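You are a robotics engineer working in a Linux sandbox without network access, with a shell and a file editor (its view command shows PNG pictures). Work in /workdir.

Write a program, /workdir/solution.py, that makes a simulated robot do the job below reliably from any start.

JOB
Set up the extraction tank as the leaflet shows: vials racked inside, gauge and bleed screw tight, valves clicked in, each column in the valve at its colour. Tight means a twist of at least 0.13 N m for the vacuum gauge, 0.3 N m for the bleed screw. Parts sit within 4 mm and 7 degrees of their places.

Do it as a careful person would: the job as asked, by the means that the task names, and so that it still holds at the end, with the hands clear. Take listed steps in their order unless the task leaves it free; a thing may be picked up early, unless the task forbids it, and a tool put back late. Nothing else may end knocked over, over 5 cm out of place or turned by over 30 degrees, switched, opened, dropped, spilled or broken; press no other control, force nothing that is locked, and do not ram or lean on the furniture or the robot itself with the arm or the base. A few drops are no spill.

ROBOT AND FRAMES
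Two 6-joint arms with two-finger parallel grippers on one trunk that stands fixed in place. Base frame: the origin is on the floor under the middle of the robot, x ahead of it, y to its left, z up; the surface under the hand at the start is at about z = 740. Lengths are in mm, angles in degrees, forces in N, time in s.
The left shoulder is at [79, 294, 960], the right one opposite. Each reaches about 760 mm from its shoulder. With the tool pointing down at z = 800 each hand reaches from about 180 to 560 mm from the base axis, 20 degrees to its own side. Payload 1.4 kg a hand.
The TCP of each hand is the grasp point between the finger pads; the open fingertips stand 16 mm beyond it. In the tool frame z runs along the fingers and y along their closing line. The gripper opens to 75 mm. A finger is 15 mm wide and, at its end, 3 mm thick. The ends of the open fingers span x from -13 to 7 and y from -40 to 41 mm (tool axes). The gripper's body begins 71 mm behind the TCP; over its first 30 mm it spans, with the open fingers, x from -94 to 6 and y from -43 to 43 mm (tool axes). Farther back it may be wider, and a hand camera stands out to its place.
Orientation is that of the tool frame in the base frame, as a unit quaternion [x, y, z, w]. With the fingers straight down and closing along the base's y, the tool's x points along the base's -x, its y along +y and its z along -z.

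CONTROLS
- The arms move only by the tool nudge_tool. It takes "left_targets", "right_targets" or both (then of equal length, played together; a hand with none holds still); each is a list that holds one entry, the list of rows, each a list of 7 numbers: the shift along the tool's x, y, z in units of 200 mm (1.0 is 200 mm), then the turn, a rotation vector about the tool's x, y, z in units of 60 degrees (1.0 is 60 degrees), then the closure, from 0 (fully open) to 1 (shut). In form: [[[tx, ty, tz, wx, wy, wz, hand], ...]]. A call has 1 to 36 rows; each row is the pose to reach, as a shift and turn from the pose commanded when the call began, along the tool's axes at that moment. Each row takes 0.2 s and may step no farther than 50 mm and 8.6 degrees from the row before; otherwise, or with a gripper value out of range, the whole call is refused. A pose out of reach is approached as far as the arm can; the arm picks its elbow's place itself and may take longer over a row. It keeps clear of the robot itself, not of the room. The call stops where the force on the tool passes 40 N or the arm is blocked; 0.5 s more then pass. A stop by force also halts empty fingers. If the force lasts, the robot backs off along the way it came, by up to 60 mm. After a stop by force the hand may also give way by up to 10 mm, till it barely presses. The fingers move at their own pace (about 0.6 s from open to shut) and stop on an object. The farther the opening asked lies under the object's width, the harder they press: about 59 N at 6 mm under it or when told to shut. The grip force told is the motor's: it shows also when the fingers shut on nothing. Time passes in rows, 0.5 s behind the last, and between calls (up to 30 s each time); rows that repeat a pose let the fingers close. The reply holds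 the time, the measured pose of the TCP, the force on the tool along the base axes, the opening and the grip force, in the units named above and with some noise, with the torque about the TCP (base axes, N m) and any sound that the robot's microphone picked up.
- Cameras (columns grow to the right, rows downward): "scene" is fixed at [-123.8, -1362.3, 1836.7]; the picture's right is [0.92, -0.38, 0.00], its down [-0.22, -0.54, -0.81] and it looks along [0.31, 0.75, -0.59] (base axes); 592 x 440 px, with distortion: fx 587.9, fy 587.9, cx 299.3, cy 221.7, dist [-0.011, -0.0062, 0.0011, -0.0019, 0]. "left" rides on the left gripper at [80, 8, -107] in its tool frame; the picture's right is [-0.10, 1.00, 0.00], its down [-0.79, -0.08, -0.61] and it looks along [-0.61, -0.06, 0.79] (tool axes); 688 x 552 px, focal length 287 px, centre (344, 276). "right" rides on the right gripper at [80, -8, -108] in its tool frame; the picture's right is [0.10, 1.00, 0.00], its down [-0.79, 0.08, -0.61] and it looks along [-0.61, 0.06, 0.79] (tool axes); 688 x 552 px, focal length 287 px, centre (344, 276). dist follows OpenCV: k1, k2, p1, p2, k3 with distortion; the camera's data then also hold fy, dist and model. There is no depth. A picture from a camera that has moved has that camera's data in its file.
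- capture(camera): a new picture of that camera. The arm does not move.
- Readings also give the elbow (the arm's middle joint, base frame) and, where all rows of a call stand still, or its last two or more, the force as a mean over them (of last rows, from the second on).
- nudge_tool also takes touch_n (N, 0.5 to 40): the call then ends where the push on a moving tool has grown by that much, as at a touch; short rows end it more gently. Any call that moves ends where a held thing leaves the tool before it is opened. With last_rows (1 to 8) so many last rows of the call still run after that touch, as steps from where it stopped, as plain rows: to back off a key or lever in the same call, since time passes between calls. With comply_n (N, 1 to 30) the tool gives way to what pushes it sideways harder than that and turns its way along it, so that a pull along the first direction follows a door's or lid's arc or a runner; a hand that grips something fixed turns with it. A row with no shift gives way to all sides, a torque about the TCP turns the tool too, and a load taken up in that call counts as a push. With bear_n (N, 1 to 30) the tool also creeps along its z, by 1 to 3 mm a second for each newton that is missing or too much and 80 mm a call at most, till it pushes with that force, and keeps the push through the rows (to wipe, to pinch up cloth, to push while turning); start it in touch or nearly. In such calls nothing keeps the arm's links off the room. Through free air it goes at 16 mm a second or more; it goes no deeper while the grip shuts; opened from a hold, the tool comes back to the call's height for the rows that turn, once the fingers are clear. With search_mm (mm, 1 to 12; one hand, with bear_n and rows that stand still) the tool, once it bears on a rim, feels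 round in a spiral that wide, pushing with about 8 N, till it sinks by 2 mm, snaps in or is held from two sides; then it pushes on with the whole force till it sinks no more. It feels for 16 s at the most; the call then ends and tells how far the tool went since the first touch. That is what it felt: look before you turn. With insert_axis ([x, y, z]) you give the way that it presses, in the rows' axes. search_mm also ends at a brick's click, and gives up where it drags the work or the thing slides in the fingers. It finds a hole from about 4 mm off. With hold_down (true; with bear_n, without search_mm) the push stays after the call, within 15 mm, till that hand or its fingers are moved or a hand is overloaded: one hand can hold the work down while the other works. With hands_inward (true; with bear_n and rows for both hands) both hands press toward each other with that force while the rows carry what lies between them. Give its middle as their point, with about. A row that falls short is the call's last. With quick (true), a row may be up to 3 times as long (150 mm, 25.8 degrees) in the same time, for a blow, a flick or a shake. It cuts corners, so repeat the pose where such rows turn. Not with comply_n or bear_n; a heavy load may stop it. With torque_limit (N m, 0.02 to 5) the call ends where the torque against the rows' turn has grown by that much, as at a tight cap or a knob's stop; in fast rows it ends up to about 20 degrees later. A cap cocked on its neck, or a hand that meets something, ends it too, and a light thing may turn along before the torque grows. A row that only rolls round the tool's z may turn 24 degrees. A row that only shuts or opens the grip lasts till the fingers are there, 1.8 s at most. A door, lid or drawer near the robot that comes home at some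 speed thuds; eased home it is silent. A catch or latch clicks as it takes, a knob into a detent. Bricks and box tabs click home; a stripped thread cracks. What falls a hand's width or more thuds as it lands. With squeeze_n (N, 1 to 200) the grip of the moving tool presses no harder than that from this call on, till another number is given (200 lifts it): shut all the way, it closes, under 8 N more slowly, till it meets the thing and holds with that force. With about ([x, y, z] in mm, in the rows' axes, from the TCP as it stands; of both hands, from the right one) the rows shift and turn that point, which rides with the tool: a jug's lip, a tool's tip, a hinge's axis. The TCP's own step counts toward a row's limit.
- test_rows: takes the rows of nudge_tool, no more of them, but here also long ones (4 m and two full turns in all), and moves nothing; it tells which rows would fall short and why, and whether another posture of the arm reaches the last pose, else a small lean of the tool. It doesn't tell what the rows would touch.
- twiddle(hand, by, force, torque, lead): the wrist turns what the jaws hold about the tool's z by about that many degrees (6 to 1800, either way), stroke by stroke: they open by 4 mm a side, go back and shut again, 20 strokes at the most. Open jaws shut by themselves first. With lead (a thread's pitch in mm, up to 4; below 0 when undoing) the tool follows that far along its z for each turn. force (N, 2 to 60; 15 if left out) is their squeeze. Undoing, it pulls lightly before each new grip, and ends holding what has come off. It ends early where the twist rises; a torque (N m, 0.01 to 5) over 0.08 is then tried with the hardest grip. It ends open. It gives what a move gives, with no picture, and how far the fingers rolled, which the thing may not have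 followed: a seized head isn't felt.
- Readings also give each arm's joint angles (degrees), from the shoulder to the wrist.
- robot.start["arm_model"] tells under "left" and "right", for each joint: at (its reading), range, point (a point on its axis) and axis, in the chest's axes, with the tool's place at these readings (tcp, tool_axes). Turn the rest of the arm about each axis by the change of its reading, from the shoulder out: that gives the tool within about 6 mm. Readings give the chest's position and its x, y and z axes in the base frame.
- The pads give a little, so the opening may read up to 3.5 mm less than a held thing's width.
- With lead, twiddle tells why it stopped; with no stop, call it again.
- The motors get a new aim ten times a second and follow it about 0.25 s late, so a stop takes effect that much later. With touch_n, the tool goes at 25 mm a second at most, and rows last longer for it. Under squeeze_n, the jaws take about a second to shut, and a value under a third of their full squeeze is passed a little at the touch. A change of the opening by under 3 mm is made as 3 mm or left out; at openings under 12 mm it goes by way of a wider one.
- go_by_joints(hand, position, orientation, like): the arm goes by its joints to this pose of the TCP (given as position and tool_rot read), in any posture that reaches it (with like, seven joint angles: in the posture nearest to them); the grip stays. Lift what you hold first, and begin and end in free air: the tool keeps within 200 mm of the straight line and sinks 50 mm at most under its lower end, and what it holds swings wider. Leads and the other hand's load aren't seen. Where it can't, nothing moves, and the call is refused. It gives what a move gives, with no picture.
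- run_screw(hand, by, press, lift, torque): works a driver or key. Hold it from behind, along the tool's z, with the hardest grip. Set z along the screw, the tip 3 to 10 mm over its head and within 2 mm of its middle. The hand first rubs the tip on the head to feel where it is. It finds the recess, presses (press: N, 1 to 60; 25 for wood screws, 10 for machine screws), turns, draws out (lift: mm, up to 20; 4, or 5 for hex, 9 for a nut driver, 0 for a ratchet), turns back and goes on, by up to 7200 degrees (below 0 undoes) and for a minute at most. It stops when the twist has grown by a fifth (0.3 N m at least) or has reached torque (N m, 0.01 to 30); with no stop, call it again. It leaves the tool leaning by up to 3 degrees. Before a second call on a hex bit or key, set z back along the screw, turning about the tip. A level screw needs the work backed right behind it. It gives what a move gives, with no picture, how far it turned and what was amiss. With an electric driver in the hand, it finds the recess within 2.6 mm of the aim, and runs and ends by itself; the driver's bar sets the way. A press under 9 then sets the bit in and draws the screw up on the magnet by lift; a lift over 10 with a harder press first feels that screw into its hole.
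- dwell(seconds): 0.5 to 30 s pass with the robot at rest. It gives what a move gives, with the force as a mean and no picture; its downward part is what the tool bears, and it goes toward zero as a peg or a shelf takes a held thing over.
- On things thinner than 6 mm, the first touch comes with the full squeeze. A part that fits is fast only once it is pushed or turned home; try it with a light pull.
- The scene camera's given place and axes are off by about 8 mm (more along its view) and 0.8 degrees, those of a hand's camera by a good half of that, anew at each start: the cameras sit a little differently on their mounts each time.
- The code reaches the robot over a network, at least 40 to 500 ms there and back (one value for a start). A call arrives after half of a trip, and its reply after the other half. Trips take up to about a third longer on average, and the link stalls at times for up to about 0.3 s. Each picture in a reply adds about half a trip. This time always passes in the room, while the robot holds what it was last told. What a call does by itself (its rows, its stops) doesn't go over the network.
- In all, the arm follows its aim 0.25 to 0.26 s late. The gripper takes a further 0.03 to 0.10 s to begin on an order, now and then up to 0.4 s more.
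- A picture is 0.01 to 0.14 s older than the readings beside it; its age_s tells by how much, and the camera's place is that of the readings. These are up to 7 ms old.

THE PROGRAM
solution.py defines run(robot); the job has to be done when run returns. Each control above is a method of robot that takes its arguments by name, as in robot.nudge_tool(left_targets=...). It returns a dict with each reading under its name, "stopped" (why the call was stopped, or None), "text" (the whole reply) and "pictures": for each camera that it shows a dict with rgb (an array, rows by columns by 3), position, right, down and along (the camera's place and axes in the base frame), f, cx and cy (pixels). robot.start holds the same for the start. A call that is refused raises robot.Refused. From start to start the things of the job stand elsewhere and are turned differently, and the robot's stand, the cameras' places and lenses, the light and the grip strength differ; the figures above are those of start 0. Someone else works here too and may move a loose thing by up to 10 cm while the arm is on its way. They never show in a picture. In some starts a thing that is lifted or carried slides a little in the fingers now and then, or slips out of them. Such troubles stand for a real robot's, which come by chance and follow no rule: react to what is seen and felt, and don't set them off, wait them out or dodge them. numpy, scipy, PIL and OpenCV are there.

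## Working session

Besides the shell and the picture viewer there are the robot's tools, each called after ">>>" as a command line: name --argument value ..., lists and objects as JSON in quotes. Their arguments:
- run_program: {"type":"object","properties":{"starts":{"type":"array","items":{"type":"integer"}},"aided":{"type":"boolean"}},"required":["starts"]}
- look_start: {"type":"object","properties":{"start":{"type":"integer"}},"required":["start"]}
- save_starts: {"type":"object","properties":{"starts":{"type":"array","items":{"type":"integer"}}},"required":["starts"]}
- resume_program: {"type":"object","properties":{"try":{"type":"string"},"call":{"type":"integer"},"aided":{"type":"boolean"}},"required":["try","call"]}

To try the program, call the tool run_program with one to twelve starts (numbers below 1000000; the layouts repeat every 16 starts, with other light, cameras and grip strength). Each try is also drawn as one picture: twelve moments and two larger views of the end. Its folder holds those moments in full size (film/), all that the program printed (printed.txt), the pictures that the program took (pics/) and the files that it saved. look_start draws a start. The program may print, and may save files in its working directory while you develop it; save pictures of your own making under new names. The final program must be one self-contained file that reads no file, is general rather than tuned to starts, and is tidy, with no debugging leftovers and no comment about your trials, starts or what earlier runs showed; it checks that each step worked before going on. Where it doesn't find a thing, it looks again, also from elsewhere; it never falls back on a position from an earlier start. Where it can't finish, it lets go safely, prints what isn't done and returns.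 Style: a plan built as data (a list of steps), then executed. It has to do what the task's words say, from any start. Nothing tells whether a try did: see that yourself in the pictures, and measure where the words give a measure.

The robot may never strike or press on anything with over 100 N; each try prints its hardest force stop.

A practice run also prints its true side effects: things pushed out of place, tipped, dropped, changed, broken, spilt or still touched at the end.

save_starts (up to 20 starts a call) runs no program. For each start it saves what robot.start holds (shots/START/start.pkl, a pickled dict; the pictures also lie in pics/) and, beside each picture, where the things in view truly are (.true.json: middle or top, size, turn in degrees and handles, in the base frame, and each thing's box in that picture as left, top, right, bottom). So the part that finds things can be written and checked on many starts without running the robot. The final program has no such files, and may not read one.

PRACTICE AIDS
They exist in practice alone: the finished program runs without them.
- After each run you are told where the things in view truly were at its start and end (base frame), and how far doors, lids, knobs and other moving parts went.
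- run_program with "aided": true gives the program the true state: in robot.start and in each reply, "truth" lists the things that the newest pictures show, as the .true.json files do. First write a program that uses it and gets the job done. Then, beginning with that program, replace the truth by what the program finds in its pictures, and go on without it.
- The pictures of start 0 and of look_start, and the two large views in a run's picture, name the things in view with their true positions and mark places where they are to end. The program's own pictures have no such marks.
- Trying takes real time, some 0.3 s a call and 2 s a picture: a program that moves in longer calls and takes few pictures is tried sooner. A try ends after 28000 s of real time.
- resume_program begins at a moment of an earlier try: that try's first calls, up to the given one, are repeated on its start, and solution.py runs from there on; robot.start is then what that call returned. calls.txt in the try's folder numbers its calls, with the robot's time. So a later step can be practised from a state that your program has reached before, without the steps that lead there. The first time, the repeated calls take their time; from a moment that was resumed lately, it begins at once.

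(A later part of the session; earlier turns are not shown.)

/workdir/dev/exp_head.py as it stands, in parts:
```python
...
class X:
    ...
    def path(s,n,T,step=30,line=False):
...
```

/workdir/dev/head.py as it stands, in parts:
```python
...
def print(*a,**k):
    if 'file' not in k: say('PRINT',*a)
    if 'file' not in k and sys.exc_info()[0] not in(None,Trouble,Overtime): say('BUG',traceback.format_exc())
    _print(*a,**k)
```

>>> run_program --starts '[120,129,130,134,139,112,121,168,163,172,174,191]' --aided false

```text
start 120: the program ran to its end; ended at 2242 s after 975 calls; force stops 0; side effects: none; picture: runs/029_start120/film.png
truly, at the start (base frame, mm): vacuum tank middle [543.0, -76.0, 788.0], turned -84.0 degrees; vial rack middle [256.0, -77.0, 775.0], turned -95.0 degrees; tank lid middle [390.0, -93.0, 758.0], turned -89.0 degrees; collection vial middle [269.0, -262.0, 778.0], turned -90.0 degrees; extraction column middle [456.0, 273.0, 775.0], turned -76.0 degrees; collection vial middle [317.0, -262.0, 778.0], turned -90.0 degrees; extraction column middle [280.0, 250.0, 775.0], turned 8.0 degrees; collection vial middle [365.0, -262.0, 778.0], turned -90.0 degrees; extraction column middle [461.0, 192.0, 781.0], turned -90.0 degrees; collection vial middle [413.0, -262.0, 778.0], turned -90.0 degrees; extraction column middle [384.0, 252.0, 775.0], turned -6.0 degrees; collection vial middle [461.0, -262.0, 778.0], turned -90.0 degrees; extraction column middle [365.0, 192.0, 781.0], turned -90.0 degrees; vacuum gauge middle [410.0, -377.0, 756.0], turned -54.0 degrees; bleed screw middle [390.0, -317.0, 753.0], turned 6.0 degrees; flow valve middle [269.0, 120.0, 762.0], turned -90.0 degrees
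truly, at the end (base frame, mm): vacuum tank middle [397.0, -84.0, 788.0], turned -90.0 degrees; vial rack middle [399.0, -83.0, 791.0], turned -90.0 degrees; tank lid middle [398.0, -85.0, 848.0], turned -90.0 degrees; collection vial middle [398.0, -151.0, 793.0], turned -15.0 degrees; extraction column middle [398.0, -17.0, 903.0], turned 75.0 degrees; extraction column middle [398.0, -50.0, 903.0], turned -166.0 degrees; extraction column middle [398.0, -85.0, 903.0], turned -120.0 degrees; extraction column middle [397.0, -119.0, 903.0], turned -49.0 degrees; extraction column middle [398.0, -153.0, 903.0], turned -121.0 degrees; vacuum gauge middle [398.0, 27.0, 873.0], turned 21.0 degrees; bleed screw middle [397.0, -197.0, 870.0], turned 23.0 degrees; flow valve middle [398.0, -17.0, 862.0], turned 173.0 degrees; flow valve middle [398.0, -85.0, 862.0], turned 165.0 degrees; flow valve middle [398.0, -51.0, 862.0], turned -91.0 degrees; flow valve middle [397.0, -119.0, 862.0], turned 120.0 degrees; flow valve middle [398.0, -153.0, 862.0], turned -105.0 degrees
Trying again, since there is no room for the hand at the valve.
The tank is set up.

start 129: the program ran to its end; ended at 1911 s after 956 calls; force stops 0; side effects: none; picture: runs/029_start129/film.png
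truly, at the start (base frame, mm): vacuum tank middle [617.0, -206.0, 788.0], turned -91.0 degrees; vial rack middle [351.0, -259.0, 775.0], turned -91.0 degrees; tank lid middle [473.0, -241.0, 758.0], turned -91.0 degrees; collection vial middle [456.0, -426.0, 778.0], turned -89.0 degrees; extraction column middle [521.0, 105.0, 775.0], turned -29.0 degrees; collection vial middle [504.0, -424.0, 778.0], turned -89.0 degrees; extraction column middle [331.0, 112.0, 775.0], turned 133.0 degrees; collection vial middle [552.0, -423.0, 778.0], turned -89.0 degrees; extraction column middle [690.0, -13.0, 775.0], turned -163.0 degrees; collection vial middle [600.0, -422.0, 778.0], turned -89.0 degrees; extraction column middle [417.0, 42.0, 781.0], turned -90.0 degrees; collection vial middle [648.0, -421.0, 778.0], turned -89.0 degrees; extraction column middle [562.0, 112.0, 775.0], turned 23.0 degrees; vacuum gauge middle [397.0, -492.0, 756.0], turned -100.0 degrees; bleed screw middle [475.0, -519.0, 753.0], turned 163.0 degrees; flow valve middle [344.0, 1.0, 747.0], turned -170.0 degrees
truly, at the end (base frame, mm): vacuum tank middle [420.0, -247.0, 788.0], turned -89.0 degrees; vial rack middle [421.0, -247.0, 791.0], turned -88.0 degrees; tank lid middle [420.0, -247.0, 848.0], turned -89.0 degrees; collection vial middle [419.0, -179.0, 793.0], turned 2.0 degrees; extraction column middle [418.0, -179.0, 903.0], turned -118.0 degrees; collection vial middle [420.0, -213.0, 793.0], turned -74.0 degrees; extraction column middle [420.0, -213.0, 903.0], turned 43.0 degrees; collection vial middle [421.0, -247.0, 793.0], turned -57.0 degrees; extraction column middle [420.0, -247.0, 903.0], turned 170.0 degrees; collection vial middle [422.0, -281.0, 793.0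], turned -75.0 degrees; extraction column middle [420.0, -281.0, 903.0], turned 58.0 degrees; collection vial middle [422.0, -315.0, 793.0], turned -80.0 degrees; extraction column middle [423.0, -315.0, 903.0], turned -54.0 degrees; vacuum gauge middle [417.0, -135.0, 873.0], turned -82.0 degrees; bleed screw middle [422.0, -359.0, 870.0], turned 178.0 degrees; flow valve middle [420.0, -247.0, 862.0], turned -179.0 degrees
The tank is set up.

start 130: the program ran to its end; ended at 1792 s after 864 calls; force stops 0; side effects: none; picture: runs/029_start130/film.png
truly, at the start (base frame, mm): vacuum tank middle [488.0, -18.0, 788.0], turned -88.0 degrees; vial rack middle [250.0, -12.0, 775.0], turned -89.0 degrees; tank lid middle [344.0, -30.0, 758.0], turned -87.0 degrees; collection vial middle [231.0, -211.0, 778.0], turned -89.0 degrees; extraction column middle [511.0, 214.0, 775.0], turned 90.0 degrees; collection vial middle [279.0, -210.0, 778.0], turned -89.0 degrees; extraction column middle [234.0, 300.0, 775.0], turned 59.0 degrees; collection vial middle [327.0, -209.0, 778.0], turned -89.0 degrees; extraction column middle [401.0, 298.0, 775.0], turned 152.0 degrees; collection vial middle [375.0, -208.0, 778.0], turned -89.0 degrees; extraction column middle [273.0, 325.0, 775.0], turned 76.0 degrees; collection vial middle [423.0, -207.0, 778.0], turned -89.0 degrees; extraction column middle [353.0, 310.0, 775.0], turned 51.0 degrees; vacuum gauge middle [397.0, -374.0, 756.0], turned 82.0 degrees; bleed screw middle [372.0, -267.0, 753.0], turned -30.0 degrees; flow valve middle [212.0, 197.0, 747.0], turned 12.0 degrees
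truly, at the end (base frame, mm): vacuum tank middle [428.0, -19.0, 788.0], turned -90.0 degrees; vial rack middle [428.0, -19.0, 791.0], turned -90.0 degrees; tank lid middle [429.0, -19.0, 848.0], turned -90.0 degrees; extraction column middle [428.0, 49.0, 903.0], turned 75.0 degrees; extraction column middle [429.0, 15.0, 903.0], turned 151.0 degrees; extraction column middle [429.0, -19.0, 904.0], turned -132.0 degrees; extraction column middle [430.0, -53.0, 903.0], turned -164.0 degrees; extraction column middle [430.0, -87.0, 904.0], turned 6.0 degrees; vacuum gauge middle [429.0, 93.0, 873.0], turned -143.0 degrees; flow valve middle [429.0, 15.0, 862.0], turned -135.0 degrees; flow valve middle [429.0, 49.0, 862.0], turned -164.0 degrees; flow valve middle [429.0, -19.0, 863.0], turned -147.0 degrees; flow valve middle [429.0, -53.0, 862.0], turned 106.0 degrees; flow valve middle [429.0, -87.0, 863.0], turned 30.0 degrees; filter funnel middle [246.0, 378.0, 772.0], turned -90.0 degrees; filter funnel middle [330.0, 378.0, 772.0], turned -90.0 degrees
The tank is set up.

start 134: the program ran to its end; ended at 2015 s after 941 calls; force stops 1, the hardest at 40 N; side effects: none; picture: runs/029_start134/film.png
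truly, at the start (base frame, mm): vacuum tank middle [587.0, -130.0, 788.0], turned -96.0 degrees; vial rack middle [329.0, -152.0, 775.0], turned -86.0 degrees; tank lid middle [433.0, -144.0, 758.0], turned -95.0 degrees; collection vial middle [319.0, -312.0, 778.0], turned -90.0 degrees; extraction column middle [563.0, 183.0, 775.0], turned 27.0 degrees; collection vial middle [367.0, -312.0, 778.0], turned -90.0 degrees; extraction column middle [319.0, 142.0, 781.0], turned -90.0 degrees; collection vial middle [415.0, -312.0, 778.0], turned -90.0 degrees; extraction column middle [588.0, 234.0, 775.0], turned 41.0 degrees; collection vial middle [463.0, -312.0, 778.0], turned -90.0 degrees; extraction column middle [352.0, 192.0, 748.0], turned 18.0 degrees; collection vial middle [511.0, -312.0, 778.0], turned -90.0 degrees; extraction column middle [415.0, 142.0, 781.0], turned -90.0 degrees; vacuum gauge middle [470.0, -481.0, 756.0], turned -48.0 degrees; bleed screw middle [482.0, -401.0, 753.0], turned 59.0 degrees; flow valve middle [300.0, 24.0, 747.0], turned 85.0 degrees
truly, at the end (base frame, mm): vacuum tank middle [416.0, -140.0, 788.0], turned -90.0 degrees; vial rack middle [416.0, -139.0, 791.0], turned -90.0 degrees; tank lid middle [416.0, -140.0, 848.0], turned -90.0 degrees; extraction column middle [417.0, -73.0, 903.0], turned -4.0 degrees; extraction column middle [416.0, -106.0, 903.0], turned 61.0 degrees; collection vial middle [416.0, -139.0, 793.0], turned -60.0 degrees; extraction column middle [416.0, -140.0, 903.0], turned -78.0 degrees; collection vial middle [415.0, -173.0, 793.0], turned -75.0 degrees; extraction column middle [416.0, -174.0, 903.0], turned -124.0 degrees; collection vial middle [415.0, -207.0, 793.0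], turned -31.0 degrees; extraction column middle [416.0, -208.0, 903.0], turned -136.0 degrees; vacuum gauge middle [416.0, -28.0, 873.0], turned 94.0 degrees; bleed screw middle [416.0, -252.0, 870.0], turned 90.0 degrees; flow valve middle [416.0, -106.0, 862.0], turned -60.0 degrees; flow valve middle [416.0, -174.0, 862.0], turned 163.0 degrees; flow valve middle [416.0, -72.0, 862.0], turned 76.0 degrees
Trying again, since the lid has slipped out.
The tank is set up.

start 139: the program ran to its end; ended at 1894 s after 959 calls; force stops 1, the hardest at 40 N; side effects: none; picture: runs/029_start139/film.png
truly, at the start (base frame, mm): vacuum tank middle [627.0, -111.0, 788.0], turned -89.0 degrees; vial rack middle [351.0, -109.0, 775.0], turned -88.0 degrees; tank lid middle [479.0, -124.0, 758.0], turned -95.0 degrees; collection vial middle [392.0, -307.0, 778.0], turned -87.0 degrees; extraction column middle [639.0, 190.0, 775.0], turned 35.0 degrees; collection vial middle [440.0, -305.0, 778.0], turned -87.0 degrees; extraction column middle [348.0, 190.0, 775.0], turned -159.0 degrees; collection vial middle [488.0, -302.0, 778.0], turned -87.0 degrees; extraction column middle [689.0, 149.0, 775.0], turned 116.0 degrees; collection vial middle [536.0, -300.0, 778.0], turned -87.0 degrees; extraction column middle [395.0, 179.0, 775.0], turned 133.0 degrees; collection vial middle [584.0, -297.0, 778.0], turned -87.0 degrees; extraction column middle [480.0, 198.0, 775.0], turned 117.0 degrees; vacuum gauge middle [449.0, -432.0, 756.0], turned -62.0 degrees; bleed screw middle [556.0, -398.0, 753.0], turned -118.0 degrees; flow valve middle [343.0, 41.0, 747.0], turned -14.0 degrees
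truly, at the end (base frame, mm): vacuum tank middle [422.0, -130.0, 788.0], turned -90.0 degrees; vial rack middle [422.0, -128.0, 791.0], turned -90.0 degrees; tank lid middle [422.0, -129.0, 848.0], turned -90.0 degrees; collection vial middle [421.0, -196.0, 793.0], turned -28.0 degrees; extraction column middle [423.0, -62.0, 903.0], turned -29.0 degrees; collection vial middle [421.0, -162.0, 793.0], turned -73.0 degrees; extraction column middle [423.0, -95.0, 903.0], turned 140.0 degrees; collection vial middle [421.0, -128.0, 793.0], turned -74.0 degrees; extraction column middle [423.0, -130.0, 903.0], turned 83.0 degrees; extraction column middle [422.0, -163.0, 903.0], turned 58.0 degrees; extraction column middle [422.0, -198.0, 903.0], turned -18.0 degrees; vacuum gauge middle [423.0, -17.0, 873.0], turned 60.0 degrees; bleed screw middle [422.0, -241.0, 870.0], turned -87.0 degrees; flow valve middle [423.0, -95.0, 862.0], turned -153.0 degrees; flow valve middle [423.0, -129.0, 862.0], turned -151.0 degrees; flow valve middle [423.0, -61.0, 862.0], turned -118.0 degrees
Trying again, since the vial has slipped out.
The tank is set up.

start 112: the program ran to its end; ended at 2135 s after 591 calls; force stops 0; side effects: none; picture: runs/029_start112/film.png
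truly, at the start (base frame, mm): vacuum tank middle [592.0, -125.0, 788.0], turned -94.0 degrees; vial rack middle [350.0, -142.0, 775.0], turned -93.0 degrees; tank lid middle [470.0, -125.0, 758.0], turned -93.0 degrees; collection vial middle [338.0, -340.0, 778.0], turned -90.0 degrees; extraction column middle [411.0, 189.0, 775.0], turned -176.0 degrees; collection vial middle [386.0, -340.0, 778.0], turned -90.0 degrees; extraction column middle [299.0, 201.0, 775.0], turned 143.0 degrees; collection vial middle [434.0, -340.0, 778.0], turned -90.0 degrees; extraction column middle [609.0, 93.0, 775.0], turned -32.0 degrees; collection vial middle [482.0, -339.0, 778.0], turned -90.0 degrees; extraction column middle [407.0, 228.0, 775.0], turned 77.0 degrees; collection vial middle [530.0, -339.0, 778.0], turned -90.0 degrees; extraction column middle [392.0, 139.0, 781.0], turned -89.0 degrees; vacuum gauge middle [487.0, -488.0, 756.0], turned -168.0 degrees; bleed screw middle [508.0, -401.0, 753.0], turned 106.0 degrees; flow valve middle [279.0, -4.0, 747.0], turned 172.0 degrees
truly, at the end (base frame, mm): vacuum tank middle [483.0, -129.0, 788.0], turned -90.0 degrees; vial rack middle [269.0, -135.0, 759.0], turned -87.0 degrees; tank lid middle [382.0, -125.0, 758.0], turned -90.0 degrees; collection vial middle [338.0, -340.0, 778.0], turned -90.0 degrees; collection vial middle [386.0, -340.0, 778.0], turned -90.0 degrees; collection vial middle [434.0, -340.0, 778.0], turned -90.0 degrees; extraction column middle [609.0, 93.0, 775.0], turned -32.0 degrees; collection vial middle [482.0, -339.0, 778.0], turned -90.0 degrees; collection vial middle [530.0, -339.0, 778.0], turned -90.0 degrees; extraction column middle [392.0, 139.0, 781.0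], turned -89.0 degrees; vacuum gauge middle [487.0, -488.0, 756.0], turned -168.0 degrees; bleed screw middle [508.0, -401.0, 753.0], turned 106.0 degrees; flow valve middle [279.0, -4.0, 747.0], turned 172.0 degrees; flow valve middle [367.0, 70.0, 762.0], turned -90.0 degrees; flow valve middle [331.0, 22.0, 747.0], turned 8.0 degrees; flow valve middle [463.0, 70.0, 762.0], turned -90.0 degrees
Trying again, since the rack has slipped out.
Trouble with the rack in the tank: the rack is nowhere to be seen.
Trouble with the rack in the tank: the rack is nowhere to be seen.
Trouble with the rack in the tank: the rack is nowhere to be seen.
Not done: the rack in the tank; drawing the tank nearer; vial 1 in the rack; vial 2 in the rack; vial 3 in the rack; vial 4 in the rack; vial 5 in the rack; checking the vials; the lid on the tank; the vacuum gauge screwed tight; the bleed screw screwed tight; valve 1 clicked in; valve 2 clicked in; valve 3 clicked in; valve 4 clicked in; valve 5 clicked in; column 1 in its valve; column 2 in its valve; column 3 in its valve; column 4 in its valve; column 5 in its valve; checking the lid and the columns.

start 121: the program ran to its end; ended at 1938 s after 919 calls; force stops 0; side effects: none; picture: runs/029_start121/film.png
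truly, at the start (base frame, mm): vacuum tank middle [601.0, -31.0, 788.0], turned 87.0 degrees; vial rack middle [315.0, -55.0, 775.0], turned -96.0 degrees; tank lid middle [443.0, -41.0, 758.0], turned -85.0 degrees; collection vial middle [325.0, -222.0, 778.0], turned -91.0 degrees; extraction column middle [596.0, 247.0, 775.0], turned 106.0 degrees; collection vial middle [373.0, -223.0, 778.0], turned -91.0 degrees; extraction column middle [284.0, 337.0, 775.0], turned 13.0 degrees; collection vial middle [421.0, -224.0, 778.0], turned -91.0 degrees; extraction column middle [558.0, 303.0, 775.0], turned -159.0 degrees; collection vial middle [469.0, -225.0, 778.0], turned -91.0 degrees; extraction column middle [357.0, 298.0, 775.0], turned -167.0 degrees; collection vial middle [517.0, -226.0, 778.0], turned -91.0 degrees; extraction column middle [415.0, 242.0, 781.0], turned -90.0 degrees; vacuum gauge middle [433.0, -341.0, 756.0], turned 176.0 degrees; bleed screw middle [552.0, -344.0, 753.0], turned 66.0 degrees; flow valve middle [277.0, 165.0, 747.0], turned -99.0 degrees
truly, at the end (base frame, mm): vacuum tank middle [409.0, -52.0, 788.0], turned 90.0 degrees; vial rack middle [407.0, -50.0, 791.0], turned -90.0 degrees; tank lid middle [409.0, -52.0, 848.0], turned -90.0 degrees; extraction column middle [409.0, 16.0, 903.0], turned 75.0 degrees; extraction column middle [410.0, -19.0, 903.0], turned 150.0 degrees; extraction column middle [410.0, -52.0, 903.0], turned 165.0 degrees; extraction column middle [409.0, -86.0, 903.0], turned 151.0 degrees; extraction column middle [409.0, -120.0, 903.0], turned -120.0 degrees; vacuum gauge middle [409.0, 60.0, 873.0], turned 58.0 degrees; flow valve middle [409.0, 16.0, 862.0], turned -180.0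 degrees; flow valve middle [409.0, -52.0, 862.0], turned 166.0 degrees; flow valve middle [409.0, -86.0, 862.0], turned -177.0 degrees; flow valve middle [409.0, -120.0, 862.0], turned -164.0 degrees; filter funnel middle [346.0, 378.0, 772.0], turned -90.0 degrees; clamp ring middle [322.0, 470.0, 750.0], turned -90.0 degrees; hose coupling middle [322.0, -420.0, 746.0], turned -90.0 degrees
The tank is set up.

start 168: the program ran to its end; ended at 2104 s after 892 calls; force stops 0; side effects: none; picture: runs/029_start168/film.png
truly, at the start (base frame, mm): vacuum tank middle [543.0, -76.0, 788.0], turned -84.0 degrees; vial rack middle [256.0, -77.0, 775.0], turned -95.0 degrees; tank lid middle [390.0, -93.0, 758.0], turned -89.0 degrees; collection vial middle [269.0, -262.0, 778.0], turned -90.0 degrees; extraction column middle [456.0, 273.0, 775.0], turned -76.0 degrees; collection vial middle [317.0, -262.0, 778.0], turned -90.0 degrees; extraction column middle [281.0, 250.0, 775.0], turned 8.0 degrees; collection vial middle [365.0, -262.0, 778.0], turned -90.0 degrees; extraction column middle [461.0, 192.0, 781.0], turned -90.0 degrees; collection vial middle [413.0, -262.0, 778.0], turned -90.0 degrees; extraction column middle [384.0, 251.0, 775.0], turned -6.0 degrees; collection vial middle [461.0, -262.0, 778.0], turned -90.0 degrees; extraction column middle [365.0, 192.0, 781.0], turned -90.0 degrees; vacuum gauge middle [410.0, -377.0, 756.0], turned -54.0 degrees; bleed screw middle [390.0, -317.0, 753.0], turned 6.0 degrees; flow valve middle [269.0, 120.0, 762.0], turned -90.0 degrees
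truly, at the end (base frame, mm): vacuum tank middle [399.0, -92.0, 788.0], turned -90.0 degrees; vial rack middle [400.0, -91.0, 791.0], turned 90.0 degrees; tank lid middle [398.0, -92.0, 848.0], turned -90.0 degrees; collection vial middle [400.0, -159.0, 793.0], turned -14.0 degrees; extraction column middle [398.0, -25.0, 903.0], turned 75.0 degrees; extraction column middle [399.0, -58.0, 903.0], turned -55.0 degrees; extraction column middle [399.0, -93.0, 903.0], turned -119.0 degrees; extraction column middle [398.0, -126.0, 903.0], turned -50.0 degrees; extraction column middle [398.0, -160.0, 903.0], turned -135.0 degrees; vacuum gauge middle [399.0, 20.0, 873.0], turned 21.0 degrees; bleed screw middle [398.0, -204.0, 870.0], turned 22.0 degrees; flow valve middle [399.0, -24.0, 862.0], turned 168.0 degrees; flow valve middle [398.0, -92.0, 862.0], turned 165.0 degrees; flow valve middle [398.0, -126.0, 862.0], turned 119.0 degrees; flow valve middle [398.0, -160.0, 862.0], turned -123.0 degrees; clamp ring middle [272.0, 420.0, 750.0], turned -90.0 degrees
Trying again, since there is no room for the hand at the rack.
The tank is set up.

start 163: the program ran to its end; ended at 2121 s after 858 calls; force stops 1, the hardest at 40 N; side effects: none; picture: runs/029_start163/film.png
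truly, at the start (base frame, mm): vacuum tank middle [468.0, -21.0, 788.0], turned -96.0 degrees; vial rack middle [195.0, 7.0, 775.0], turned 85.0 degrees; tank lid middle [329.0, -40.0, 758.0], turned -95.0 degrees; collection vial middle [219.0, -212.0, 778.0], turned -90.0 degrees; extraction column middle [367.0, 216.0, 775.0], turned 127.0 degrees; collection vial middle [267.0, -212.0, 778.0], turned -90.0 degrees; extraction column middle [203.0, 214.0, 775.0], turned -82.0 degrees; collection vial middle [315.0, -212.0, 778.0], turned -90.0 degrees; extraction column middle [513.0, 242.0, 775.0], turned -102.0 degrees; collection vial middle [363.0, -212.0, 778.0], turned -90.0 degrees; extraction column middle [263.0, 258.0, 781.0], turned -91.0 degrees; collection vial middle [411.0, -212.0, 778.0], turned -90.0 degrees; extraction column middle [308.0, 322.0, 775.0], turned 23.0 degrees; vacuum gauge middle [330.0, -280.0, 756.0], turned 176.0 degrees; bleed screw middle [499.0, -201.0, 753.0], turned -47.0 degrees; flow valve middle [219.0, 170.0, 762.0], turned -90.0 degrees
truly, at the end (base frame, mm): vacuum tank middle [404.0, -19.0, 788.0], turned -89.0 degrees; vial rack middle [405.0, -21.0, 791.0], turned 91.0 degrees; tank lid middle [405.0, -19.0, 848.0], turned -89.0 degrees; extraction column middle [404.0, 49.0, 903.0], turned -145.0 degrees; extraction column middle [404.0, 15.0, 903.0], turned -8.0 degrees; extraction column middle [405.0, -19.0, 903.0], turned -132.0 degrees; extraction column middle [405.0, -52.0, 903.0], turned 164.0 degrees; extraction column middle [406.0, -87.0, 903.0], turned -112.0 degrees; vacuum gauge middle [403.0, 93.0, 873.0], turned -49.0 degrees; bleed screw middle [406.0, -130.0, 870.0], turned -24.0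 degrees; flow valve middle [404.0, 49.0, 862.0], turned -180.0 degrees; flow valve middle [405.0, -19.0, 862.0], turned -134.0 degrees; flow valve middle [405.0, -52.0, 862.0], turned 179.0 degrees; flow valve middle [406.0, -86.0, 862.0], turned 166.0 degrees; filter funnel middle [246.0, 378.0, 772.0], turned -90.0 degrees; filter funnel middle [330.0, 378.0, 772.0], turned -90.0 degrees
Trying again, since there is no room for the hand at the valve.
The tank is set up.

start 172: the program ran to its end; ended at 1880 s after 950 calls; force stops 0; side effects: none; picture: runs/029_start172/film.png
truly, at the start (base frame, mm): vacuum tank middle [578.0, -113.0, 788.0], turned -101.0 degrees; vial rack middle [309.0, -111.0, 775.0], turned -91.0 degrees; tank lid middle [434.0, -148.0, 758.0], turned -86.0 degrees; collection vial middle [324.0, -333.0, 778.0], turned -90.0 degrees; extraction column middle [488.0, 127.0, 781.0], turned -93.0 degrees; collection vial middle [372.0, -333.0, 778.0], turned -90.0 degrees; extraction column middle [400.0, 210.0, 775.0], turned 13.0 degrees; collection vial middle [420.0, -333.0, 778.0], turned -90.0 degrees; extraction column middle [614.0, 68.0, 775.0], turned -155.0 degrees; collection vial middle [468.0, -333.0, 778.0], turned -90.0 degrees; extraction column middle [392.0, 132.0, 781.0], turned -93.0 degrees; collection vial middle [516.0, -333.0, 778.0], turned -90.0 degrees; extraction column middle [495.0, 222.0, 775.0], turned 36.0 degrees; vacuum gauge middle [372.0, -463.0, 756.0], turned 173.0 degrees; bleed screw middle [472.0, -398.0, 753.0], turned -170.0 degrees; flow valve middle [321.0, 43.0, 747.0], turned 73.0 degrees
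truly, at the end (base frame, mm): vacuum tank middle [413.0, -143.0, 788.0], turned -90.0 degrees; vial rack middle [412.0, -145.0, 791.0], turned -90.0 degrees; tank lid middle [414.0, -142.0, 848.0], turned -90.0 degrees; collection vial middle [412.0, -213.0, 793.0], turned 0.0 degrees; extraction column middle [414.0, -75.0, 903.0], turned -123.0 degrees; collection vial middle [412.0, -179.0, 793.0], turned -90.0 degrees; extraction column middle [414.0, -108.0, 903.0], turned -32.0 degrees; collection vial middle [411.0, -145.0, 793.0], turned -90.0 degrees; extraction column middle [414.0, -142.0, 903.0], turned 175.0 degrees; extraction column middle [414.0, -176.0, 903.0], turned -153.0 degrees; extraction column middle [414.0, -210.0, 903.0], turned -98.0 degrees; vacuum gauge middle [414.0, -30.0, 873.0], turned -62.0 degrees; bleed screw middle [414.0, -254.0, 870.0], turned -151.0 degrees; flow valve middle [414.0, -108.0, 862.0], turned -105.0 degrees; flow valve middle [414.0, -142.0, 862.0], turned -151.0 degrees; flow valve middle [414.0, -74.0, 862.0], turned -46.0 degrees
Trying again, since the fingers don't get round the valve.
The tank is set up.

start 174: the program ran to its end; ended at 1770 s after 885 calls; force stops 0; side effects: none; picture: runs/029_start174/film.png
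truly, at the start (base frame, mm): vacuum tank middle [650.0, -166.0, 788.0], turned -95.0 degrees; vial rack middle [397.0, -181.0, 775.0], turned -95.0 degrees; tank lid middle [492.0, -170.0, 758.0], turned -90.0 degrees; collection vial middle [343.0, -364.0, 778.0], turned -91.0 degrees; extraction column middle [525.0, 116.0, 775.0], turned -67.0 degrees; collection vial middle [391.0, -365.0, 778.0], turned -91.0 degrees; extraction column middle [368.0, 171.0, 775.0], turned 118.0 degrees; collection vial middle [439.0, -366.0, 778.0], turned -91.0 degrees; extraction column middle [597.0, 144.0, 775.0], turned -114.0 degrees; collection vial middle [487.0, -367.0, 778.0], turned -91.0 degrees; extraction column middle [473.0, 163.0, 775.0], turned 57.0 degrees; collection vial middle [535.0, -369.0, 778.0], turned -91.0 degrees; extraction column middle [465.0, 92.0, 781.0], turned -90.0 degrees; vacuum gauge middle [417.0, -476.0, 756.0], turned 10.0 degrees; bleed screw middle [502.0, -452.0, 753.0], turned -169.0 degrees; flow valve middle [345.0, 39.0, 747.0], turned 85.0 degrees
truly, at the end (base frame, mm): vacuum tank middle [425.0, -174.0, 788.0], turned -90.0 degrees; vial rack middle [424.0, -173.0, 791.0], turned -90.0 degrees; tank lid middle [425.0, -175.0, 848.0], turned -90.0 degrees; extraction column middle [426.0, -107.0, 903.0], turned -97.0 degrees; collection vial middle [425.0, -140.0, 793.0], turned -1.0 degrees; extraction column middle [426.0, -140.0, 903.0], turned -18.0 degrees; collection vial middle [425.0, -173.0, 793.0], turned -38.0 degrees; extraction column middle [426.0, -175.0, 903.0], turned -162.0 degrees; collection vial middle [424.0, -207.0, 793.0], turned -61.0 degrees; extraction column middle [426.0, -209.0, 903.0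], turned -48.0 degrees; collection vial middle [424.0, -241.0, 793.0], turned -77.0 degrees; extraction column middle [426.0, -243.0, 903.0], turned -127.0 degrees; vacuum gauge middle [425.0, -63.0, 873.0], turned 135.0 degrees; bleed screw middle [426.0, -287.0, 870.0], turned -153.0 degrees; flow valve middle [425.0, -141.0, 862.0], turned 179.0 degrees; flow valve middle [426.0, -175.0, 862.0], turned 166.0 degrees
Trying again, since the fingers don't get round the valve.
The tank is set up.

start 191: the program ran to its end; ended at 2047 s after 1022 calls; force stops 1, the hardest at 40 N; side effects: none; picture: runs/029_start191/film.png
truly, at the start (base frame, mm): vacuum tank middle [617.0, -74.0, 788.0], turned -92.0 degrees; vial rack middle [357.0, -67.0, 775.0], turned -90.0 degrees; tank lid middle [494.0, -91.0, 758.0], turned 96.0 degrees; collection vial middle [362.0, -283.0, 778.0], turned -84.0 degrees; extraction column middle [622.0, 235.0, 775.0], turned -155.0 degrees; collection vial middle [410.0, -278.0, 778.0], turned -84.0 degrees; extraction column middle [356.0, 255.0, 775.0], turned -30.0 degrees; collection vial middle [457.0, -273.0, 778.0], turned -84.0 degrees; extraction column middle [530.0, 145.0, 760.0], turned -21.0 degrees; collection vial middle [505.0, -268.0, 778.0], turned -84.0 degrees; extraction column middle [541.0, 248.0, 775.0], turned -79.0 degrees; collection vial middle [553.0, -262.0, 778.0], turned -84.0 degrees; extraction column middle [465.0, 192.0, 781.0], turned -90.0 degrees; vacuum gauge middle [354.0, -352.0, 756.0], turned -74.0 degrees; bleed screw middle [461.0, -398.0, 753.0], turned -82.0 degrees; flow valve middle [385.0, 153.0, 747.0], turned 147.0 degrees
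truly, at the end (base frame, mm): vacuum tank middle [429.0, -79.0, 788.0], turned -90.0 degrees; vial rack middle [429.0, -79.0, 791.0], turned -90.0 degrees; tank lid middle [430.0, -79.0, 848.0], turned 90.0 degrees; extraction column middle [430.0, -113.0, 904.0], turned 135.0 degrees; extraction column middle [430.0, -79.0, 903.0], turned -28.0 degrees; extraction column middle [430.0, -45.0, 903.0], turned 85.0 degrees; collection vial middle [429.0, -147.0, 793.0], turned -86.0 degrees; extraction column middle [430.0, -10.0, 903.0], turned 76.0 degrees; vacuum gauge middle [430.0, -191.0, 873.0], turned -60.0 degrees; bleed screw middle [430.0, 33.0, 870.0], turned 5.0 degrees; flow valve middle [430.0, -79.0, 862.0], turned 166.0 degrees; flow valve middle [430.0, -113.0, 863.0], turned -119.0 degrees; flow valve middle [430.0, -11.0, 862.0], turned -104.0 degrees; hose coupling middle [372.0, -470.0, 746.0], turned -90.0 degrees; hose coupling middle [372.0, -516.0, 746.0], turned -90.0 degrees; hose coupling middle [372.0, -561.0, 746.0], turned -90.0 degrees
Trying again, since the valve doesn't go into the lid.
The tank is set up.
```

```bash
cd /workdir; export OPENBLAS_NUM_THREADS=1; python - <<'E'
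import glob,json,os,cv2,numpy as np
d='runs/029_start112/pics/'
fs=sorted((f for f in glob.glob(d+'*.png')),key=lambda f:int(os.path.basename(f).split('_')[0]))
print([os.path.basename(f)[:-4] for f in fs[:60]])
E
sed -n 20,140p runs/029_start112/calls.txt | awk '{printf "%s:%s:%s ", $1,$2,substr($4,1,3)} END{print ""}'; cat src/b_shapes.py | sed -n 95,190p
```

```text
['000_scene', '000_left', '000_right', '004_right', '006_right', '009_right', '012_right', '015_right', '017_right', '021_left', '024_left', '026_left', '029_left', '032_left', '034_left', '039_right', '045_right', '054_right', '056_right', '062_right', '071_right', '075_left', '078_left', '081_left', '083_left', '087_right', '089_right', '092_right', '096_left', '098_right', '113_left', '114_right', '118_right', '123_right', '133_right', '135_right', '137_right', '140_right', '142_right', '144_right', '147_right', '149_right', '151_right', '153_right', '155_right', '158_right', '160_right', '162_right', '166_left', '168_left', '170_left', '172_left', '175_left', '179_right', '181_right', '183_right', '186_right', '188_right', '190_right', '192_right']
20:43.4:cap 21:46.6:nud 22:47.0:cap 23:52.3:nud 24:52.7:cap 25:55.6:nud 26:56.0:cap 27:89.4:nud 28:95.1:nud 29:95.5:cap 30:97.4:nud 31:99.2:nud 32:100.9:nud 33:102.8:nud 34:103.2:cap 35:105.3:nud 36:106.8:nud 37:108.2:nud 38:109.7:nud 39:111.1:nud 40:113.2:nud 41:113.5:cap 42:117.0:nud 43:117.4:cap 44:119.5:nud 45:121.2:nud 46:122.9:nud 47:124.7:nud 48:125.1:cap 49:127.7:nud 50:129.2:nud 51:130.7:nud 52:131.9:nud 53:134.4:nud 54:136.3:nud 55:136.7:cap 56:143.8:nud 57:151.3:nud 58:151.7:cap 59:157.0:nud 60:157.3:cap 61:160.8:nud 62:161.2:cap 63:164.8:nud 64:165.2:cap 65:174.5:nud 66:179.2:nud 67:179.6:cap 68:183.1:nud 69:183.5:cap 70:187.4:nud 71:187.8:cap 72:195.3:nud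 73:202.9:nud 74:203.3:cap 75:207.9:nud 76:208.2:cap 77:210.6:nud 78:212.1:nud 79:213.5:nud 80:215.2:nud 81:216.9:nud 82:218.6:nud 83:222.1:nud 84:223.5:nud 85:225.2:nud 86:226.9:nud 87:229.0:nud 88:231.1:nud 89:231.4:cap 90:232.7:cap 91:240.2:nud 92:244.3:nud 93:244.7:cap 94:246.6:nud 95:248.5:nud 96:250.2:nud 97:252.1:nud 98:252.5:cap 99:255.6:nud 100:256.8:nud 101:258.1:nud 102:260.0:nud 103:261.9:nud 104:269.0:nud 105:270.7:nud 106:271.1:cap 107:276.7:nud 108:277.1:cap 109:282.6:nud 110:283.0:cap 111:296.1:nud 112:296.5:cap 113:302.6:nud 114:303.0:cap 115:306.9:nud 116:307.3:cap 117:319.2:nud 118:319.6:cap 119:322.5:nud 120:322.9:cap 121:326.2:nud 122:326.6:cap 123:331.9:nud 124:332.3:cap 125:335.4:nud 126:335.8:cap 127:346.1:nud 128:346.5:cap 129:352.7:nud 130:353.1:cap 131:357.0:nud 132:357.4:cap 133:383.3:nud 134:388.8:nud 135:389.1:cap 136:392.1:nud 137:392.5:cap 138:395.7:nud 139:396.1:cap 140:401.6:nud 
                if (facing[a] & facing[b]).any() and (a & b & 1 or not flat):
                    points.append(spaced(corners[a], corners[b], step))
                    directions.append(np.tile(unit(corners[b] - corners[a]), (len(points[-1]), 1)))
        for x, y, radius, low, high in self.rods:
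            angles = np.linspace(0, 2 * np.pi, max(8, int(2 * np.pi * radius / step)), endpoint=False)
            ring = np.c_[np.cos(angles), np.sin(angles), 0 * angles]
            for z in ([high] if high - low < 0.2 else [low, high]):
                points.append([x, y, z] + radius * ring)
                directions.append(np.cross(UP, ring))
            away = eye[:2] - [x, y]
            if high - low > 1 and norm(away) > radius:
                for sign in (-1, 1):
                    angle = np.arctan2(away[1], away[0]) + sign * np.arccos(radius / norm(away))
                    foot = np.array([x + radius * np.cos(angle), y + radius * np.sin(angle), low])
                    points.append(spaced(foot, foot + (high - low) * UP, step))
                    directions.append(np.tile(UP, (len(points[-1]), 1)))
        points, directions = np.vstack(points), np.vstack(directions)
        return points[points[:, 2] > self.shaded_to], directions[points[:, 2] > self.shaded_to]

    @cached_property
    def cloud(self):
        """Points on the surface, a few millimetres apart."""
        points = []
        for corners in self.corners:
            for a, b, c in FACES:
                u, v = corners[b] - corners[a], corners[c] - corners[a]
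                s, t = (w.reshape(-1, 1) for w in np.meshgrid(*(np.linspace(0, 1, int(norm(w) / 8) + 2) for w in (u, v))))
                points.append(corners[a] + s * u + t * v + s * t * (corners[b | c] - corners[b] - v))
        for x, y, radius, low, high in self.rods:
            s, t = np.meshgrid(np.linspace(0, 2 * np.pi, int(0.8 * radius) + 6, endpoint=False),
                               np.linspace(low, high, int((high - low) / 8) + 2))
            points.append(np.c_[x + radius * np.cos(s.ravel()), y + radius * np.sin(s.ravel()), t.ravel()])
        points = np.vstack(points)
        return points[np.unique(np.round(points / 1.5), axis=0, return_index=True)[1]]

    def distance(self, points):
        """How far each point is from the shape at least; below zero inside."""
        x, y, z = points = np.ascontiguousarray(points.T)
        across, along, radius, low, high = self.rods.T[..., None]
        bricks = (self.normals @ points - self.offsets[..., None]).max(1, initial=-np.inf)
        rods = np.maximum(np.sqrt((x - across) ** 2 + (y - along) ** 2) - radius, np.maximum(low - z, z - high))
        return np.vstack([bricks, rods]).min(0)


def decal(z):
    return z, z + 0.1


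SHAPES = {
    "tank": Shape(brick(142, 50, (0, 7), "black"), brick(130.2, 39, (7, 12.7), "floor"),
                  *walls(130, 39, 7, (12.7, 92), "glass"), *walls(130.4, 39.2, 7.5, (92, 92.7), "black")),
    "rack": Shape(brick(121, 30, (0, 2.8), "teal"), brick(99.8, 14, (2.8, 9.2), "teal"), brick(99.8, 14, (32, 51.7), "teal"),
                  *[brick(sorted((92.4 * s, 99.8 * s)), 14, (9.2, 32), "teal") for s in (-1, 1)],
                  *[brick(sorted((92.4 * s, 99.8 * s)), 9.6, (51.7, 69.3), "teal") for s in (-1, 1)],
                  *[rod(8.3, decal(51.7), "pit", x) for x in SLOTS]),
    "lid": Shape(brick(122, 31, (0, 6), "black"), brick(130, 39, (6, 11.9), "grey"), brick(126, 15.1, (11.9, 25.6), "grey"),
                 *[brick((x - 12, x + 12), y, decal(11.9), colour)
                   for x, colour in zip(SLOTS, COLOURS) for y in ((-35, -19), (19, 35))],
                 *[rod(3.3, decal(25.6), "hole", x) for x in SLOTS],
                 *[rod(4.8, (25.6, 37), "grey", x) for x in (-STUD, STUD)], shaded_to=10),
    "strip": Shape(brick(117.8, 16, (0, 14), "slate"), *[rod(3.8, decal(14), "hole", x) for x in STORES]),
    "tray": Shape(brick(117.8, 19, (0, 24.3), "slate")),
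    "vial": Shape(rod(7.4, (0, 66), "brown"), rod(6.3, decal(66), "hole")),
    "gauge": Shape(rod(9.3, (0, 14.5), "brass"), rod(20, (14.5, 33), "black"), rod(18.2, decal(33), "white")),
    "screw": Shape(rod(9.1, (0, 13.3), "brass"), rod(13, (13.3, 26), "brass")),
    "valve": Shape(rod(3.1, (0, 10), "white"), rod(5.6, (10, 18), "black"), rod(7.2, (18, 32), "black"),
                   rod(3.8, decal(32), "hole")),
    **{colour: Shape(rod(3, (0, 10), "white"), rod(7.4, (10, 23), "white"), rod(7.4, (23, 54.5), colour),
                     rod(7.4, (54.5, 67.7), "white"), rod(9.6, (67.7, 70), "white")) for colour in COLOURS},
}

TRUNK = Shape(brick((-65, 158), 428, (780, 855), "black"), brick((-70, 10), 40, (855, 1500), "black"),
              *[brick((0, 120), (y - 55, y + 55), (855, 1030), "black") for y in (-300, 300)])

# Cuts through a finger along the tool's z: z, front x, back x, thickness.
FINGER = np.array([[16, 4, -3, 2], [13, 6.5, -6.3, 2.5], [6, 6.5, -12.5, 3.7], [-2, 6.5, -19.1, 5.2],
                   [-12, 6.5, -25.3, 6.8], [-27, 6.5, -34.8, 12.9], [-42, 6.5, -45, 19.3], [-71, 6.5, -94, 24]])


@lru_cache(maxsize=None)
def gripper(opening, side, seen=False):
    """The hand in its tool frame; side is 1 for the left hand and -1 for the right.

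    The fingers' backs are seen to be hollow, but take up room as if they were straight."""
    cuts = FINGER.copy()
    if not seen:
        cuts[1:, 2] = np.interp(-FINGER[1:, 0], -FINGER[[1, -1], 0], FINGER[[1, -1], 2])
    fingers = [(np.array([[cut[1 + a], sign * (opening / 2 + b * cut[3]), cut[0]]
                          for a in (0, 1) for b in (0, 1) for cut in pair]), "black")
               for sign in (-1, 1) for pair in zip(cuts, cuts[1:])]
    camera = apply(frame([80, 8 * side, -107.5], turn([0, np.radians(-37.7), 0])), brick((-42, 8), 15, (-27, 3), "glass")[0])
    return Shape(*fingers, brick((-94, 7), max(43, opening / 2 + 22), (-101, -71), "black"),
                 brick((-80, 2), opening / 2 + 1, (-71, -62), "black"),
                 rod(33, (-215, -101), "black", -44), (camera, "glass"), brick((-15, 70), 12, (-143, -120), "glass"))
```

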